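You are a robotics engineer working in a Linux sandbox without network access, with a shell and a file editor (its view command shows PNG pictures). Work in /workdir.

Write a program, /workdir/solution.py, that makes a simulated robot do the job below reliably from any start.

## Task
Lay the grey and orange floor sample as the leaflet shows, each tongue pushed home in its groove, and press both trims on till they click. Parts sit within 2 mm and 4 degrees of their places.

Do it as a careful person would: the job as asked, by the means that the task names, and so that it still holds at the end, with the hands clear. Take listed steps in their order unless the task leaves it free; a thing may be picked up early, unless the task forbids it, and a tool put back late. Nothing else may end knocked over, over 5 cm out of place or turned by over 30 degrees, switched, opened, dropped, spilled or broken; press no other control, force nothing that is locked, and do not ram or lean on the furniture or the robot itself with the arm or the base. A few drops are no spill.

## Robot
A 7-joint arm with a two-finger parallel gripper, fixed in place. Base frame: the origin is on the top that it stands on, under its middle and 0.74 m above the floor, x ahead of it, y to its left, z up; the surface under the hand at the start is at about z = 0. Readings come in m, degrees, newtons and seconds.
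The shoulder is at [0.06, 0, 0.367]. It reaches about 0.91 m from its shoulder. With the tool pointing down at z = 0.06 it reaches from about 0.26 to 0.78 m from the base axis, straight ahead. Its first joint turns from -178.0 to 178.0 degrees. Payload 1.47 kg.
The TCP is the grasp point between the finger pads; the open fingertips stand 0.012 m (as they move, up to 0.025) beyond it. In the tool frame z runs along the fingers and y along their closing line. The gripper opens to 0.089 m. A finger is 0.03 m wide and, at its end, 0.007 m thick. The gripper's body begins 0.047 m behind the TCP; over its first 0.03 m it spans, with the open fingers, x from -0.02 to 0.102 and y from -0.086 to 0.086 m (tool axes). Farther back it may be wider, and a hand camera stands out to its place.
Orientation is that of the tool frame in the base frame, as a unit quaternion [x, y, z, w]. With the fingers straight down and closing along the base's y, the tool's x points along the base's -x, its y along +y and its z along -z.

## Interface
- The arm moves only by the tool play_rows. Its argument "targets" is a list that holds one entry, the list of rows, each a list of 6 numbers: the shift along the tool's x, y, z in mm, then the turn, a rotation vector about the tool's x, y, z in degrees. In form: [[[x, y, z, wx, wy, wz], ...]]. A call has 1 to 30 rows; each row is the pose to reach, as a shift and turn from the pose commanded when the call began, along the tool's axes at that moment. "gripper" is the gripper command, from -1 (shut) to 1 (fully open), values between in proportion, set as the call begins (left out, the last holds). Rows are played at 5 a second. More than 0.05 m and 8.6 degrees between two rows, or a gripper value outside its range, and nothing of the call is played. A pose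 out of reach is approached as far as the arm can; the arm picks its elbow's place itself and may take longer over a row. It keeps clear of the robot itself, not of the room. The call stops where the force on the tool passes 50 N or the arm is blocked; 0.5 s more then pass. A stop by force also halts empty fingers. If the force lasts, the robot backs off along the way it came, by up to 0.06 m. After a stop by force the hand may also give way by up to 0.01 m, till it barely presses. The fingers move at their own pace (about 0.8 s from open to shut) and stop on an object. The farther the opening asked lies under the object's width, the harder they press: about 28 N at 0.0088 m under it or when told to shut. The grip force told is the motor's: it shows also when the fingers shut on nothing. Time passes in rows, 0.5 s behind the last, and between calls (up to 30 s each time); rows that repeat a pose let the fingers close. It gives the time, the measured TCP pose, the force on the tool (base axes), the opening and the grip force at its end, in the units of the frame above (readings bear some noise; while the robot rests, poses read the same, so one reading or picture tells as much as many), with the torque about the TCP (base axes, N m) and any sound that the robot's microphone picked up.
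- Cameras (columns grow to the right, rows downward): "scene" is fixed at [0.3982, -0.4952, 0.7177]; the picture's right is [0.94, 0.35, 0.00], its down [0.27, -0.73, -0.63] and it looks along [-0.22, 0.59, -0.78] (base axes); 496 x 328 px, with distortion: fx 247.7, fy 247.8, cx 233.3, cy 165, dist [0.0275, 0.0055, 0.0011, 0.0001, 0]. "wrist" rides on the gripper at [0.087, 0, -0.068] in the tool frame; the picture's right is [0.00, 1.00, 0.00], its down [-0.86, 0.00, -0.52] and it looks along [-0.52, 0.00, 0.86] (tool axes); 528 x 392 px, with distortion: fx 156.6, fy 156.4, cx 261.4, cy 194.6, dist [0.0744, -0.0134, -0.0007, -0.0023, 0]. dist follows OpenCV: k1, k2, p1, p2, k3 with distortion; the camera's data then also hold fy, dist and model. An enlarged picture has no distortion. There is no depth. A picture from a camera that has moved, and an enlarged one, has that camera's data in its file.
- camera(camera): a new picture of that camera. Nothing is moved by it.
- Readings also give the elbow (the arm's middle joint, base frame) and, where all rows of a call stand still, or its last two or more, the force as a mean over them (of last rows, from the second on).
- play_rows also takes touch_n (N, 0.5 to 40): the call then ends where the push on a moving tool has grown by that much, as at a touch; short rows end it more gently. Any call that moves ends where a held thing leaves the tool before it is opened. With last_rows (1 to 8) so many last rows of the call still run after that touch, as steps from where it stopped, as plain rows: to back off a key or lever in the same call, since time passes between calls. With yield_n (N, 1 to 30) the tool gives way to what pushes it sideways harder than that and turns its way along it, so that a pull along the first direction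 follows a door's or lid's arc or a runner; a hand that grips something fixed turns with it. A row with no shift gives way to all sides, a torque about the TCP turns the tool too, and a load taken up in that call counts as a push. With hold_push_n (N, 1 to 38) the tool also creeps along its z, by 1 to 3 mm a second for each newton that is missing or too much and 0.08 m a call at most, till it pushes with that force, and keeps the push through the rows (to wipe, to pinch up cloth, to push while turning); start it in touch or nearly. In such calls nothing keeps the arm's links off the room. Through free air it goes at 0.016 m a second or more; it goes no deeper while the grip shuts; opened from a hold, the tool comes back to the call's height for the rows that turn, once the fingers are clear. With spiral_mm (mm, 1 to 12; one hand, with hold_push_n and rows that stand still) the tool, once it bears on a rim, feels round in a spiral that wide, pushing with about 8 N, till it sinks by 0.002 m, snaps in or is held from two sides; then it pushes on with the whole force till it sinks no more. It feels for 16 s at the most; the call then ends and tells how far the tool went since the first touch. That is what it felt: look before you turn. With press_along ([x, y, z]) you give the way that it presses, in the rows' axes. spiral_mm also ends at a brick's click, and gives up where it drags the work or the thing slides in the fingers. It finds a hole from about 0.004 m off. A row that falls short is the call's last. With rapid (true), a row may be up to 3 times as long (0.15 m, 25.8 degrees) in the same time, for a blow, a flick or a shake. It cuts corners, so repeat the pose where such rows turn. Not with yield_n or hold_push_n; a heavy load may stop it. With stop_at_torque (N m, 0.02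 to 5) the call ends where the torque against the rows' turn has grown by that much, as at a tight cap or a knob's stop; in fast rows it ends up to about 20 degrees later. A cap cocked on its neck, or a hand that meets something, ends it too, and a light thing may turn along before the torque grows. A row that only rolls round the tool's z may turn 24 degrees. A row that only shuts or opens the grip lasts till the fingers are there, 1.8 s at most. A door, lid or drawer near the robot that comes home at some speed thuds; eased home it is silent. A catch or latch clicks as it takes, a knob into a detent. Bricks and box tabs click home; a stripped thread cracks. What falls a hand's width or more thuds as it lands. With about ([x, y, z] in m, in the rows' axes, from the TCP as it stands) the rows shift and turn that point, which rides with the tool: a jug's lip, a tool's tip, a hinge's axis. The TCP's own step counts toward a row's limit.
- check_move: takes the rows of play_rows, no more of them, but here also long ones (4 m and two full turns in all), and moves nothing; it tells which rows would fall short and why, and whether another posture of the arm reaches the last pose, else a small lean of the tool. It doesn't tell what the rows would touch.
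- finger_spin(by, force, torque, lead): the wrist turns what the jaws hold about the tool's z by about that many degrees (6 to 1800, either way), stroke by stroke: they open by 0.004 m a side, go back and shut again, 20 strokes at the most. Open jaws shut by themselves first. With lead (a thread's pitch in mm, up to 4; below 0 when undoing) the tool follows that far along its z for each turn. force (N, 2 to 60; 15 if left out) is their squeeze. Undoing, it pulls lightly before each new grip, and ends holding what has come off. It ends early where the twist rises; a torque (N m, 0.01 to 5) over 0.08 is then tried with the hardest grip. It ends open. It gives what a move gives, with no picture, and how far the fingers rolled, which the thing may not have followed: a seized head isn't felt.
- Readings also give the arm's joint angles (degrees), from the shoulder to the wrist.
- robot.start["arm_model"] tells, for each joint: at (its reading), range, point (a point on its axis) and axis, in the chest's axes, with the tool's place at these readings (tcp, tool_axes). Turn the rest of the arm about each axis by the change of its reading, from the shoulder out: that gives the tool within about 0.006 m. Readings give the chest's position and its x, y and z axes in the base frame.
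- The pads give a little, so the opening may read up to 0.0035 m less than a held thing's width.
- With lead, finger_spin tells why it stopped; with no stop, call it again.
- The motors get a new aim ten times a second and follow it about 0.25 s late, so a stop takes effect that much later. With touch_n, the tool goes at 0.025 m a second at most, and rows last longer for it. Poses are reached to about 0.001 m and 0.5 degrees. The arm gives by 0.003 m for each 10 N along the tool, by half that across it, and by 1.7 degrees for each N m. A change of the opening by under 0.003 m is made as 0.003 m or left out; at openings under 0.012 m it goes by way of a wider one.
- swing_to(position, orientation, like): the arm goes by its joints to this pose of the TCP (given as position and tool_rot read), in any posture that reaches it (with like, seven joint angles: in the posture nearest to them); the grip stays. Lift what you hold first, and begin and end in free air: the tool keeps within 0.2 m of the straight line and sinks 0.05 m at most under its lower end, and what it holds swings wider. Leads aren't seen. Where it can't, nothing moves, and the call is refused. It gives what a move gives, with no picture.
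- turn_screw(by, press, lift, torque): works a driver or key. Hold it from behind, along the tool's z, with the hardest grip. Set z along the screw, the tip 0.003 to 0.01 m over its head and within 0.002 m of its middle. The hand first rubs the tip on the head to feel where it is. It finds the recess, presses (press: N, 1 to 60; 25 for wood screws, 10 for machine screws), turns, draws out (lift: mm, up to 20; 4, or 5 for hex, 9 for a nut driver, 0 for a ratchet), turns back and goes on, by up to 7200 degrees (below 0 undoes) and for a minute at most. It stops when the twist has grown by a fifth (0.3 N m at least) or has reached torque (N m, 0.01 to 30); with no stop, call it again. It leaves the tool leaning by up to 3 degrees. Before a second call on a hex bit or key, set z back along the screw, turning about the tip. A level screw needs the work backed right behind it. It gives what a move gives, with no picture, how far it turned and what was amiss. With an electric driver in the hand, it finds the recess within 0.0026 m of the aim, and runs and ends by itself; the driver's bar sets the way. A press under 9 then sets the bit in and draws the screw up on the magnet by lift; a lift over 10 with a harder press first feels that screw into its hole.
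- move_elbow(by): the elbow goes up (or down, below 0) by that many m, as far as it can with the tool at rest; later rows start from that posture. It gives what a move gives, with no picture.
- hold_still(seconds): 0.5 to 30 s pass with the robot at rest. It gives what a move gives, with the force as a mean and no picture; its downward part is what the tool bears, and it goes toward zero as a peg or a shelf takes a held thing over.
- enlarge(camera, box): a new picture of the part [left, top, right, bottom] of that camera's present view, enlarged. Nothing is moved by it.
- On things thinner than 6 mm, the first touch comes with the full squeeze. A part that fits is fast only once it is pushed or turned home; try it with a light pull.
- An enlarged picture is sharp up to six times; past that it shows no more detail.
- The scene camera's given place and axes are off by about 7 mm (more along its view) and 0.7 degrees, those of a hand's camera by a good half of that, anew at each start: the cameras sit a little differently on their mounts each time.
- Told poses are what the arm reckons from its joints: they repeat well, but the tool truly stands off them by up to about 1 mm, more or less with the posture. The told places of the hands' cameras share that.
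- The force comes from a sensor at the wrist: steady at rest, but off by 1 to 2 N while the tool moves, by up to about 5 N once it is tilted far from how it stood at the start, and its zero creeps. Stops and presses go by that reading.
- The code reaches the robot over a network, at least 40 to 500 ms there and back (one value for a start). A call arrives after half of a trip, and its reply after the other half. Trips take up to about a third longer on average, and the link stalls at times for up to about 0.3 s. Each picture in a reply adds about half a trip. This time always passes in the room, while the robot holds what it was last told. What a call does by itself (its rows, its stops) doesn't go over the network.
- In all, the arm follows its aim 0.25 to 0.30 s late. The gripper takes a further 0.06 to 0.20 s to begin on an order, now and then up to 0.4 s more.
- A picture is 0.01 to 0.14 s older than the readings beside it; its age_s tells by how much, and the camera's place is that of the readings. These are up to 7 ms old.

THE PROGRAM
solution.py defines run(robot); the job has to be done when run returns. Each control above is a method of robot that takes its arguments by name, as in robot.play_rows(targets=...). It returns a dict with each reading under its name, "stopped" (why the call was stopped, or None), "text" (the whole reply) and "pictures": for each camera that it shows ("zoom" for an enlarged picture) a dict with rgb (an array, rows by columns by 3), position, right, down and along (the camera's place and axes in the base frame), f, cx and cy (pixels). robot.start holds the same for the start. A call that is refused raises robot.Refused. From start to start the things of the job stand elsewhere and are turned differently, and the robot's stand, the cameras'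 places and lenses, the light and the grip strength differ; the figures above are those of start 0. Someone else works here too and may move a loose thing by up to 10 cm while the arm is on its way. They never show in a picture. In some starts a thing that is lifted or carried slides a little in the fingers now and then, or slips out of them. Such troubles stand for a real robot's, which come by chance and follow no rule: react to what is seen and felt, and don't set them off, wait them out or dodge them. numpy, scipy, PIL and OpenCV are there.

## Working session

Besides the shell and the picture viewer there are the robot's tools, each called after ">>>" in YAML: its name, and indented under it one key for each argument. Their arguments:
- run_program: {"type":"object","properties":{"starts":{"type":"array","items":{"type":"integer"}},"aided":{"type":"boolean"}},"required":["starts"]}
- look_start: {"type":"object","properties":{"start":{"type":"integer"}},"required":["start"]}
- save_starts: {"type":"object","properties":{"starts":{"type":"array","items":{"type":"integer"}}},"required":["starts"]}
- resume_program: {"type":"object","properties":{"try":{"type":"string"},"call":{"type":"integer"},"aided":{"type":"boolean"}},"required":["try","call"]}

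Start 0 reads:
clock: 0.0
position: [0.3293, 0.1456, 0.3341]
tool_rot: [0.0, 1.0, 0.0, 0.0]
wrist_force: [0.0, 0.0, 0.0]
ft_torque: [0.0, 0.0, 0.0]
opening: 0.0888
finger_force: 0.0
joint angles: [56.4, -36.3, -23.7, 145.3, -14.8, 69.3, -137.7]
elbow: [0.0031, -0.1241, 0.632]
chest position: [-0.0002, -0.0, 0.367]
chest axes: [[1.0, 0.0004, 0.0], [-0.0004, 1.0, 0.0], [0.0, 0.0, 1.0]]
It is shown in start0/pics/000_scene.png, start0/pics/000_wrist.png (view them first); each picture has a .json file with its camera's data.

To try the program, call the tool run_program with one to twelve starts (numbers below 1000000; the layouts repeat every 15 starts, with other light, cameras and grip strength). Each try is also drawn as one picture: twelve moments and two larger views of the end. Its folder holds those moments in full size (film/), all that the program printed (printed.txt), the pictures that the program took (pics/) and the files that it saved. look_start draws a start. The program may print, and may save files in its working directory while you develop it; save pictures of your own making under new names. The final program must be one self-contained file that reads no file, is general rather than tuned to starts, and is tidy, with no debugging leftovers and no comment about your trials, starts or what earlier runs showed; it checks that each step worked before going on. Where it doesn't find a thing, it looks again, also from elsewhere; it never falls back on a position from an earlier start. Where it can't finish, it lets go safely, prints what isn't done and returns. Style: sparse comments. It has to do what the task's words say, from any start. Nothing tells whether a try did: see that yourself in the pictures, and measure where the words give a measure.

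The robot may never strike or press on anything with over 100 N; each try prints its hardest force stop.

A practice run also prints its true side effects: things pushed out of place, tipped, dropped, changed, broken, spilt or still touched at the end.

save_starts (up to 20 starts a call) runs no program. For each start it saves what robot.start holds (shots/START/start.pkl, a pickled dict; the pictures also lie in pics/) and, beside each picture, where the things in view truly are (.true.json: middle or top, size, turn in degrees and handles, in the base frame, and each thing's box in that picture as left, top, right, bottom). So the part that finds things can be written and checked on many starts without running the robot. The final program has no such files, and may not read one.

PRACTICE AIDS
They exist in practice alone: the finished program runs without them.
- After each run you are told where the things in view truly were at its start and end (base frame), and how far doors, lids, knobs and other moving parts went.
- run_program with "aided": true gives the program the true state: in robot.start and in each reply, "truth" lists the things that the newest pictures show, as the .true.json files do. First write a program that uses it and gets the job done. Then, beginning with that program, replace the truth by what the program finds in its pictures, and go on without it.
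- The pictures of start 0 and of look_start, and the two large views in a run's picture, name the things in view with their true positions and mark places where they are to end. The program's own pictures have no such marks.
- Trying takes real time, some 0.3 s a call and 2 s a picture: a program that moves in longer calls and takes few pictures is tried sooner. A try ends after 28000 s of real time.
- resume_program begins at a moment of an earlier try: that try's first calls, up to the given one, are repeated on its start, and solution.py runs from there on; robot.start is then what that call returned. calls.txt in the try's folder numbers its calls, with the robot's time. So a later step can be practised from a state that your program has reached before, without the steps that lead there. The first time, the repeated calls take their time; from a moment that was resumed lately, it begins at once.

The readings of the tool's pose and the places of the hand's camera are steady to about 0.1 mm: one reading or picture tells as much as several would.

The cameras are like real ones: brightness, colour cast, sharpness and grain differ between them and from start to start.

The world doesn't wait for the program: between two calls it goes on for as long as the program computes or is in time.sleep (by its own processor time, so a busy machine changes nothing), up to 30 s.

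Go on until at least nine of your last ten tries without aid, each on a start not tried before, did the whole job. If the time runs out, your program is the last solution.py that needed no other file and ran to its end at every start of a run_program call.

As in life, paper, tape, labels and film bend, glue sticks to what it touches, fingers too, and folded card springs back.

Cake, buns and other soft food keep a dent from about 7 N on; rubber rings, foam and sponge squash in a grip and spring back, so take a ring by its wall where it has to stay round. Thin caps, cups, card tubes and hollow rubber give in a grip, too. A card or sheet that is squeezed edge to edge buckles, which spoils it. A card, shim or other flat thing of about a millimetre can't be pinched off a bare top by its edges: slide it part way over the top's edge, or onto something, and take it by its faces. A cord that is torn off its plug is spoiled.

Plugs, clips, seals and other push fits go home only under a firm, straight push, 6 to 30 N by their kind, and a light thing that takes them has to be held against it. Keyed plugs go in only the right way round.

```bash
cd /workdir; ls -laR . | head -50; cat start0/pics/*.json; nproc; free -g; python3 -V; pip list 2>/dev/null
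```

```text
.:
total 16
drwxr-xr-x  4 agent agent 4096 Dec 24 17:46 .
drwxr-xr-x 22 root  root  4096 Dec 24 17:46 ..
drwxr-xr-x  2 agent agent 4096 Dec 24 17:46 pics
drwxr-xr-x  3 agent agent 4096 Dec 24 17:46 start0

./pics:
total 8
drwxr-xr-x 2 agent agent 4096 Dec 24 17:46 .
drwxr-xr-x 4 agent agent 4096 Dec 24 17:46 ..

./start0:
total 12
drwxr-xr-x 3 agent agent 4096 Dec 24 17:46 .
drwxr-xr-x 4 agent agent 4096 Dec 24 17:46 ..
drwxr-xr-x 2 agent agent 4096 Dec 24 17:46 pics

./start0/pics:
total 604
drwxr-xr-x 2 agent agent   4096 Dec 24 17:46 .
drwxr-xr-x 3 agent agent   4096 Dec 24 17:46 ..
-rw-r--r-- 1 agent agent    272 Jan  1  1970 000_scene.json
-rw-r--r-- 1 agent agent 289750 Jan  1  1970 000_scene.png
-rw-r--r-- 1 agent agent    276 Jan  1  1970 000_wrist.json
-rw-r--r-- 1 agent agent 307299 Jan  1  1970 000_wrist.png
{"position": [0.3982, -0.4952, 0.7177], "right": [0.9378, 0.3472, 0.0], "down": [0.2705, -0.7306, -0.627], "along": [-0.2177, 0.588, -0.779], "f": 247.7, "cx": 233.3, "cy": 165.0, "fy": 247.8, "dist": [0.0275, 0.0055, 0.0011, 0.0001, 0], "model": "radial", "age_s": 0.048}{"position": [0.2427, 0.1459, 0.4021], "right": [-0.0014, 1.0, -0.0004], "down": [0.8547, 0.0014, 0.5192], "along": [0.5192, 0.0004, -0.8547], "f": 156.6, "cx": 261.4, "cy": 194.6, "fy": 156.4, "dist": [0.0744, -0.0134, -0.0007, -0.0023, 0], "model": "radial", "age_s": 0.028}2
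               total        used        free      shared  buff/cache   available
Mem:               3           0           3           0           0           3
Swap:              0           0           0
Python 3.13.15
```

View /workdir/start0/pics/000_scene.png

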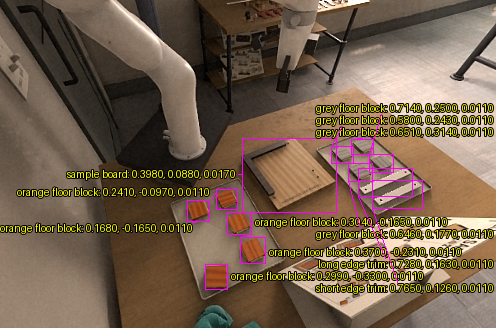

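View /workdir/start0/pics/000_wrist.png

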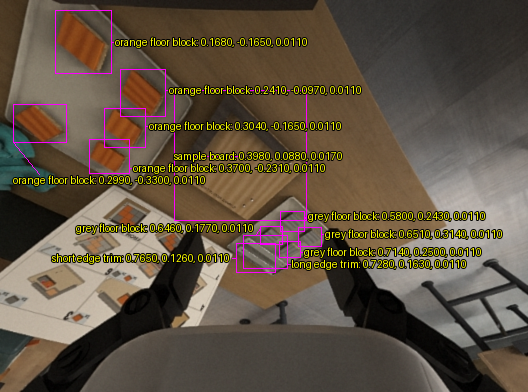

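>>> save_starts:
  starts: [0,1,2,3,4,5,6,7,8,9,10,11,12,13,14]

```text
shots/0: start.pkl, pics/000_scene.true.json, pics/000_wrist.true.json
shots/1: start.pkl, pics/000_scene.true.json, pics/000_wrist.true.json
shots/2: start.pkl, pics/000_scene.true.json, pics/000_wrist.true.json
shots/3: start.pkl, pics/000_scene.true.json, pics/000_wrist.true.json
shots/4: start.pkl, pics/000_scene.true.json, pics/000_wrist.true.json
shots/5: start.pkl, pics/000_scene.true.json, pics/000_wrist.true.json
shots/6: start.pkl, pics/000_scene.true.json, pics/000_wrist.true.json
shots/7: start.pkl, pics/000_scene.true.json, pics/000_wrist.true.json
shots/8: start.pkl, pics/000_scene.true.json, pics/000_wrist.true.json
shots/9: start.pkl, pics/000_scene.true.json, pics/000_wrist.true.json
shots/10: start.pkl, pics/000_scene.true.json, pics/000_wrist.true.json
shots/11: start.pkl, pics/000_scene.true.json, pics/000_wrist.true.json
shots/12: start.pkl, pics/000_scene.true.json, pics/000_wrist.true.json
shots/13: start.pkl, pics/000_scene.true.json, pics/000_wrist.true.json
shots/14: start.pkl, pics/000_scene.true.json, pics/000_wrist.true.json
```

```bash
cd /workdir; ls -R shots | head -40; cat shots/0/pics/*.true.json; python3 -c "
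import pickle
d=pickle.load(open('shots/0/start.pkl','rb'))
for k,v in d.items():
    if k!='pictures': print(k,v)
    else:
        for c,p in v.items(): print(c,{a:(b if a!='rgb' else b.shape) for a,b in p.items()})
"; python3 -c "import cv2,scipy,numpy;print(cv2.__version__,scipy.__version__,numpy.__version__)"; python3 -c "import matplotlib"
```

```text
shots:
0
1
10
11
12
13
14
2
3
4
5
6
7
8
9

shots/0:
pics
start.pkl

shots/0/pics:
000_scene.json
000_scene.png
000_scene.true.json
000_wrist.json
000_wrist.png
000_wrist.true.json

shots/1:
pics
start.pkl

shots/1/pics:
000_scene.json
000_scene.png
000_scene.true.json
000_wrist.json
000_wrist.png
000_wrist.true.json
{"time_s": 0.0, "things": [{"name": "sample board", "centre": [0.398, 0.088, 0.017], "size": [0.24, 0.24, 0.034], "yaw": 48.0, "tilt": 0, "foot_top_z": [0.0, 0.034], "box": [242, 138, 336, 212]}, {"name": "orange floor block", "centre": [0.241, -0.097, 0.011], "size": [0.057, 0.057, 0.014], "yaw": -135.0, "tilt": 0, "foot_top_z": [0.004, 0.018], "box": [216, 189, 237, 209]}, {"name": "orange floor block", "centre": [0.168, -0.165, 0.011], "size": [0.057, 0.057, 0.014], "yaw": -45.0, "tilt": 0, "foot_top_z": [0.004, 0.018], "box": [187, 200, 209, 221]}, {"name": "grey floor block", "centre": [0.651, 0.314, 0.011], "size": [0.057, 0.057, 0.014], "yaw": -135.0, "tilt": 0, "foot_top_z": [0.004, 0.018], "box": [351, 139, 373, 154]}, {"name": "grey floor block", "centre": [0.58, 0.243, 0.011], "size": [0.057, 0.057, 0.014], "yaw": -135.0, "tilt": 0, "foot_top_z": [0.004, 0.018], "box": [331, 146, 353, 163]}, {"name": "orange floor block", "centre": [0.304, -0.165, 0.011], "size": [0.057, 0.057, 0.014], "yaw": 135.0, "tilt": 0, "foot_top_z": [0.004, 0.018], "box": [227, 212, 251, 234]}, {"name": "orange floor block",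 "centre": [0.299, -0.33, 0.011], "size": [0.057, 0.057, 0.014], "yaw": 23.0, "tilt": 0, "foot_top_z": [0.004, 0.018], "box": [205, 264, 227, 289]}, {"name": "grey floor block", "centre": [0.714, 0.25, 0.011], "size": [0.057, 0.057, 0.014], "yaw": -45.0, "tilt": 0, "foot_top_z": [0.004, 0.018], "box": [369, 154, 393, 172]}, {"name": "grey floor block", "centre": [0.646, 0.177, 0.011], "size": [0.057, 0.057, 0.014], "yaw": -135.0, "tilt": 0, "foot_top_z": [0.004, 0.018], "box": [348, 163, 372, 181]}, {"name": "orange floor block", "centre": [0.37, -0.231, 0.011], "size": [0.057, 0.057, 0.014], "yaw": 135.0, "tilt": 0, "foot_top_z": [0.004, 0.018], "box": [240, 237, 265, 263]}, {"name": "long edge trim", "centre": [0.728, 0.163, 0.011], "size": [0.21, 0.024, 0.014], "yaw": -135.0, "tilt": 0, "foot_top_z": [0.004, 0.018], "box": [358, 168, 412, 196]}, {"name": "short edge trim", "centre": [0.765, 0.126, 0.011], "size": [0.024, 0.186, 0.014], "yaw": -45.0, "tilt": 0, "foot_top_z": [0.004, 0.018], "box": [372, 180, 422, 208]}]}{"time_s": 0.0, "things": [{"name": "sample board", "centre": [0.398, 0.088, 0.017], "size": [0.24, 0.24, 0.034], "yaw": 48.0, "tilt": 0, "foot_top_z": [0.0, 0.034], "box": [174, 90, 306, 220]}, {"name": "orange floor block", "centre": [0.241, -0.097, 0.011], "size": [0.057, 0.057, 0.014], "yaw": -135.0, "tilt": 0, "foot_top_z": [0.004, 0.018], "box": [120, 69, 165, 116]}, {"name": "orange floor block", "centre": [0.168, -0.165, 0.011], "size": [0.057, 0.057, 0.014], "yaw": -45.0, "tilt": 0, "foot_top_z": [0.004, 0.018], "box": [55, 10, 111, 73]}, {"name": "grey floor block", "centre": [0.651, 0.314, 0.011], "size": [0.057, 0.057, 0.014], "yaw": -135.0, "tilt": 0, "foot_top_z": [0.004, 0.018], "box": [298, 227, 321, 246]}, {"name": "grey floor block", "centre":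 [0.58, 0.243, 0.011], "size": [0.057, 0.057, 0.014], "yaw": -135.0, "tilt": 0, "foot_top_z": [0.004, 0.018], "box": [280, 211, 304, 231]}, {"name": "orange floor block", "centre": [0.304, -0.165, 0.011], "size": [0.057, 0.057, 0.014], "yaw": 135.0, "tilt": 0, "foot_top_z": [0.004, 0.018], "box": [104, 108, 145, 147]}, {"name": "orange floor block", "centre": [0.299, -0.33, 0.011], "size": [0.057, 0.057, 0.014], "yaw": 23.0, "tilt": 0, "foot_top_z": [0.004, 0.018], "box": [13, 104, 66, 142]}, {"name": "grey floor block", "centre": [0.714, 0.25, 0.011], "size": [0.057, 0.057, 0.014], "yaw": -45.0, "tilt": 0, "foot_top_z": [0.004, 0.018], "box": [279, 241, 300, 257]}, {"name": "grey floor block", "centre": [0.646, 0.177, 0.011], "size": [0.057, 0.057, 0.014], "yaw": -135.0, "tilt": 0, "foot_top_z": [0.004, 0.018], "box": [260, 226, 282, 244]}, {"name": "orange floor block", "centre": [0.37, -0.231, 0.011], "size": [0.057, 0.057, 0.014], "yaw": 135.0, "tilt": 0, "foot_top_z": [0.004, 0.018], "box": [89, 139, 129, 173]}, {"name": "long edge trim", "centre": [0.728, 0.163, 0.011], "size": [0.21, 0.024, 0.014], "yaw": -135.0, "tilt": 0, "foot_top_z": [0.004, 0.018], "box": [243, 235, 287, 268]}, {"name": "short edge trim", "centre": [0.765, 0.126, 0.011], "size": [0.024, 0.186, 0.014], "yaw": -45.0, "tilt": 0, "foot_top_z": [0.004, 0.018], "box": [236, 243, 275, 272]}]}stopped None
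text clock: 0.0
position: [0.3293, 0.1456, 0.3341]
tool_rot: [0.0, 1.0, 0.0, 0.0]
wrist_force: [0.0, 0.0, 0.0]
ft_torque: [0.0, 0.0, 0.0]
opening: 0.0888
finger_force: 0.0
joint angles: [56.4, -36.3, -23.7, 145.3, -14.8, 69.3, -137.7]
elbow: [0.0031, -0.1241, 0.632]
chest position: [-0.0002, -0.0, 0.367]
chest axes: [[1.0, 0.0004, 0.0], [-0.0004, 1.0, 0.0], [0.0, 0.0, 1.0]]
clock 0.0
position [0.3293, 0.1456, 0.3341]
tool_rot [0.0, 1.0, 0.0, 0.0]
wrist_force [0.0, 0.0, 0.0]
ft_torque [0.0, 0.0, 0.0]
opening 0.0888
finger_force 0.0
joint angles [56.4, -36.3, -23.7, 145.3, -14.8, 69.3, -137.7]
elbow [0.0031, -0.1241, 0.632]
chest position [-0.0002, -0.0, 0.367]
chest axes [[1.0, 0.0004, 0.0], [-0.0004, 1.0, 0.0], [0.0, 0.0, 1.0]]
scene {'position': array([ 0.3982, -0.4952,  0.7177]), 'right': array([0.9378, 0.3472, 0.    ]), 'down': array([ 0.2705, -0.7306, -0.627 ]), 'along': array([-0.2177,  0.588 , -0.779 ]), 'f': 247.7, 'cx': 233.3, 'cy': 165.0, 'fy': 247.8, 'dist': array([0.0275, 0.0055, 0.0011, 0.0001, 0.    ]), 'model': 'radial', 'age_s': 0.048, 'rgb': (328, 496, 3)}
wrist {'position': array([0.2427, 0.1459, 0.4021]), 'right': array([-1.4e-03,  1.0e+00, -4.0e-04]), 'down': array([0.8547, 0.0014, 0.5192]), 'along': array([ 5.192e-01,  4.000e-04, -8.547e-01]), 'f': 156.6, 'cx': 261.4, 'cy': 194.6, 'fy': 156.4, 'dist': array([ 0.0744, -0.0134, -0.0007, -0.0023,  0.    ]), 'model': 'radial', 'age_s': 0.028, 'rgb': (392, 528, 3)}
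arm_model {'at': [56.41, -36.34, -23.72, 145.27, -14.81, 69.33, -137.75], 'range': [[-175.0, 175.0], [-116.0, 118.0], [-175.0, 175.0], [-3.0, 181.0], [-175.0, 175.0], [-95.0, 178.0], [-175.0, 175.0]], 'point': [[0.06, 0.0, 0.0], [0.06, 0.0, 0.0], [-0.0361, -0.1447, 0.236], [0.0029, -0.1241, 0.2645], [0.2731, 0.0945, 0.2138], [0.2731, 0.0945, 0.2138], [0.3294, 0.1455, 0.1168]], 'axis': [[0.0, 0.0, 1.0], [-0.833, 0.5532, 0.0], [-0.3279, -0.4937, 0.8055], [-0.5835, 0.7764, 0.2384], [0.6927, 0.629, -0.3529], [-0.6724, 0.7402, -0.0009], [0.0007, -0.0006, -1.0]], 'slides': [False, False, False, False, False, False, False], 'tcp': [0.3295, 0.1455, -0.033], 'tool_axes': [[-1.0, 0.0, -0.0007], [0.0, 1.0, -0.0006], [0.0007, -0.0006, -1.0]]}
4.12.0 1.16.1 2.3.5Traceback (most recent call last):
  File "<string>", line 1, in <module>
    import matplotlib
ModuleNotFoundError: No module named 'matplotlib'
```

```bash
cd /workdir; mkdir -p v; python3 -c "
from PIL import Image
for cam in ['scene','wrist']:
    ims=[Image.open(f'shots/{i}/pics/000_{cam}.png') for i in range(15)]
    w,h=ims[0].size
    M=Image.new('RGB',(w*4,h*4))
    for i,m in enumerate(ims): M.paste(m,((i%4)*w,(i//4)*h))
    M.save(f'v/all_{cam}.png')
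"
python3 -c "
import json
for i in range(15):
    t=json.load(open(f'shots/{i}/pics/000_scene.true.json'))['things']
    print(i, json.load(open(f'shots/{i}/pics/000_scene.json'))['position'])
    for o in t: print('   ',o['name'],o['centre'],o['size'],o['yaw'])
"
```

```text
0 [0.3982, -0.4952, 0.7177]
    sample board [0.398, 0.088, 0.017] [0.24, 0.24, 0.034] 48.0
    orange floor block [0.241, -0.097, 0.011] [0.057, 0.057, 0.014] -135.0
    orange floor block [0.168, -0.165, 0.011] [0.057, 0.057, 0.014] -45.0
    grey floor block [0.651, 0.314, 0.011] [0.057, 0.057, 0.014] -135.0
    grey floor block [0.58, 0.243, 0.011] [0.057, 0.057, 0.014] -135.0
    orange floor block [0.304, -0.165, 0.011] [0.057, 0.057, 0.014] 135.0
    orange floor block [0.299, -0.33, 0.011] [0.057, 0.057, 0.014] 23.0
    grey floor block [0.714, 0.25, 0.011] [0.057, 0.057, 0.014] -45.0
    grey floor block [0.646, 0.177, 0.011] [0.057, 0.057, 0.014] -135.0
    orange floor block [0.37, -0.231, 0.011] [0.057, 0.057, 0.014] 135.0
    long edge trim [0.728, 0.163, 0.011] [0.21, 0.024, 0.014] -135.0
    short edge trim [0.765, 0.126, 0.011] [0.024, 0.186, 0.014] -45.0
1 [0.3963, 0.4977, 0.5571]
    sample board [0.276, 0.337, 0.017] [0.24, 0.24, 0.034] -80.0
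    orange floor block [0.189, 0.102, 0.011] [0.057, 0.057, 0.014] -90.0
    orange floor block [0.185, 0.002, 0.011] [0.057, 0.057, 0.014] 0.0
    grey floor block [0.189, 0.682, 0.011] [0.057, 0.057, 0.014] -90.0
    grey floor block [0.189, 0.582, 0.011] [0.057, 0.057, 0.014] -90.0
    orange floor block [0.282, 0.098, 0.011] [0.057, 0.057, 0.014] 180.0
    orange floor block [0.35, 0.004, 0.011] [0.057, 0.057, 0.014] -149.0
    grey floor block [0.286, 0.708, 0.011] [0.057, 0.057, 0.014] -32.0
    grey floor block [0.282, 0.582, 0.011] [0.057, 0.057, 0.014] -90.0
    orange floor block [0.375, 0.098, 0.011] [0.057, 0.057, 0.014] 180.0
    long edge trim [0.35, 0.63, 0.011] [0.21, 0.024, 0.014] -90.0
    short edge trim [0.402, 0.63, 0.011] [0.024, 0.186, 0.014] 0.0
2 [0.4026, -0.4948, 0.5583]
    sample board [0.508, 0.01, 0.017] [0.24, 0.24, 0.034] -133.0
    orange floor block [0.276, -0.061, 0.011] [0.057, 0.057, 0.014] -135.0
    orange floor block [0.242, -0.188, 0.011] [0.057, 0.057, 0.014] 94.0
    grey floor block [0.686, 0.349, 0.011] [0.057, 0.057, 0.014] -135.0
    grey floor block [0.615, 0.278, 0.011] [0.057, 0.057, 0.014] -135.0
    orange floor block [0.339, -0.13, 0.011] [0.057, 0.057, 0.014] 135.0
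    orange floor block [0.294, -0.264, 0.011] [0.057, 0.057, 0.014] -28.0
    grey floor block [0.774, 0.307, 0.011] [0.057, 0.057, 0.014] -67.0
    grey floor block [0.681, 0.212, 0.011] [0.057, 0.057, 0.014] -135.0
    orange floor block [0.405, -0.195, 0.011] [0.057, 0.057, 0.014] 135.0
    long edge trim [0.764, 0.198, 0.011] [0.21, 0.024, 0.014] -135.0
    short edge trim [0.8, 0.162, 0.011] [0.024, 0.186, 0.014] -45.0
3 [0.2187, -0.4941, 0.5586]
    sample board [0.549, 0.031, 0.017] [0.24, 0.24, 0.034] 40.0
    orange floor block [0.714, 0.203, 0.011] [0.057, 0.057, 0.014] 45.0
    orange floor block [0.787, 0.271, 0.011] [0.057, 0.057, 0.014] 135.0
    grey floor block [0.313, -0.225, 0.011] [0.057, 0.057, 0.014] 46.0
    grey floor block [0.383, -0.153, 0.011] [0.057, 0.057, 0.014] 46.0
    orange floor block [0.651, 0.271, 0.011] [0.057, 0.057, 0.014] -45.0
    orange floor block [0.648, 0.397, 0.011] [0.057, 0.057, 0.014] 175.0
    grey floor block [0.249, -0.163, 0.011] [0.057, 0.057, 0.014] 136.0
    grey floor block [0.317, -0.089, 0.011] [0.057, 0.057, 0.014] 46.0
    orange floor block [0.585, 0.337, 0.011] [0.057, 0.057, 0.014] -45.0
    long edge trim [0.234, -0.076, 0.011] [0.21, 0.024, 0.014] 46.0
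    short edge trim [0.197, -0.039, 0.011] [0.024, 0.186, 0.014] 136.0
    floor sample leaflet [0.29, 0.29, 0.133] [0.42, 0.193, 0.265] 45.0
    block tray [0.686, 0.304, 0.006] [0.25, 0.31, 0.012] 45.0Traceback (most recent call last):
  File "<string>", line 6, in <module>
    for o in t: print('   ',o['name'],o['centre'],o['size'],o['yaw'])
                                                  ~^^^^^^^^
KeyError: 'size'
```

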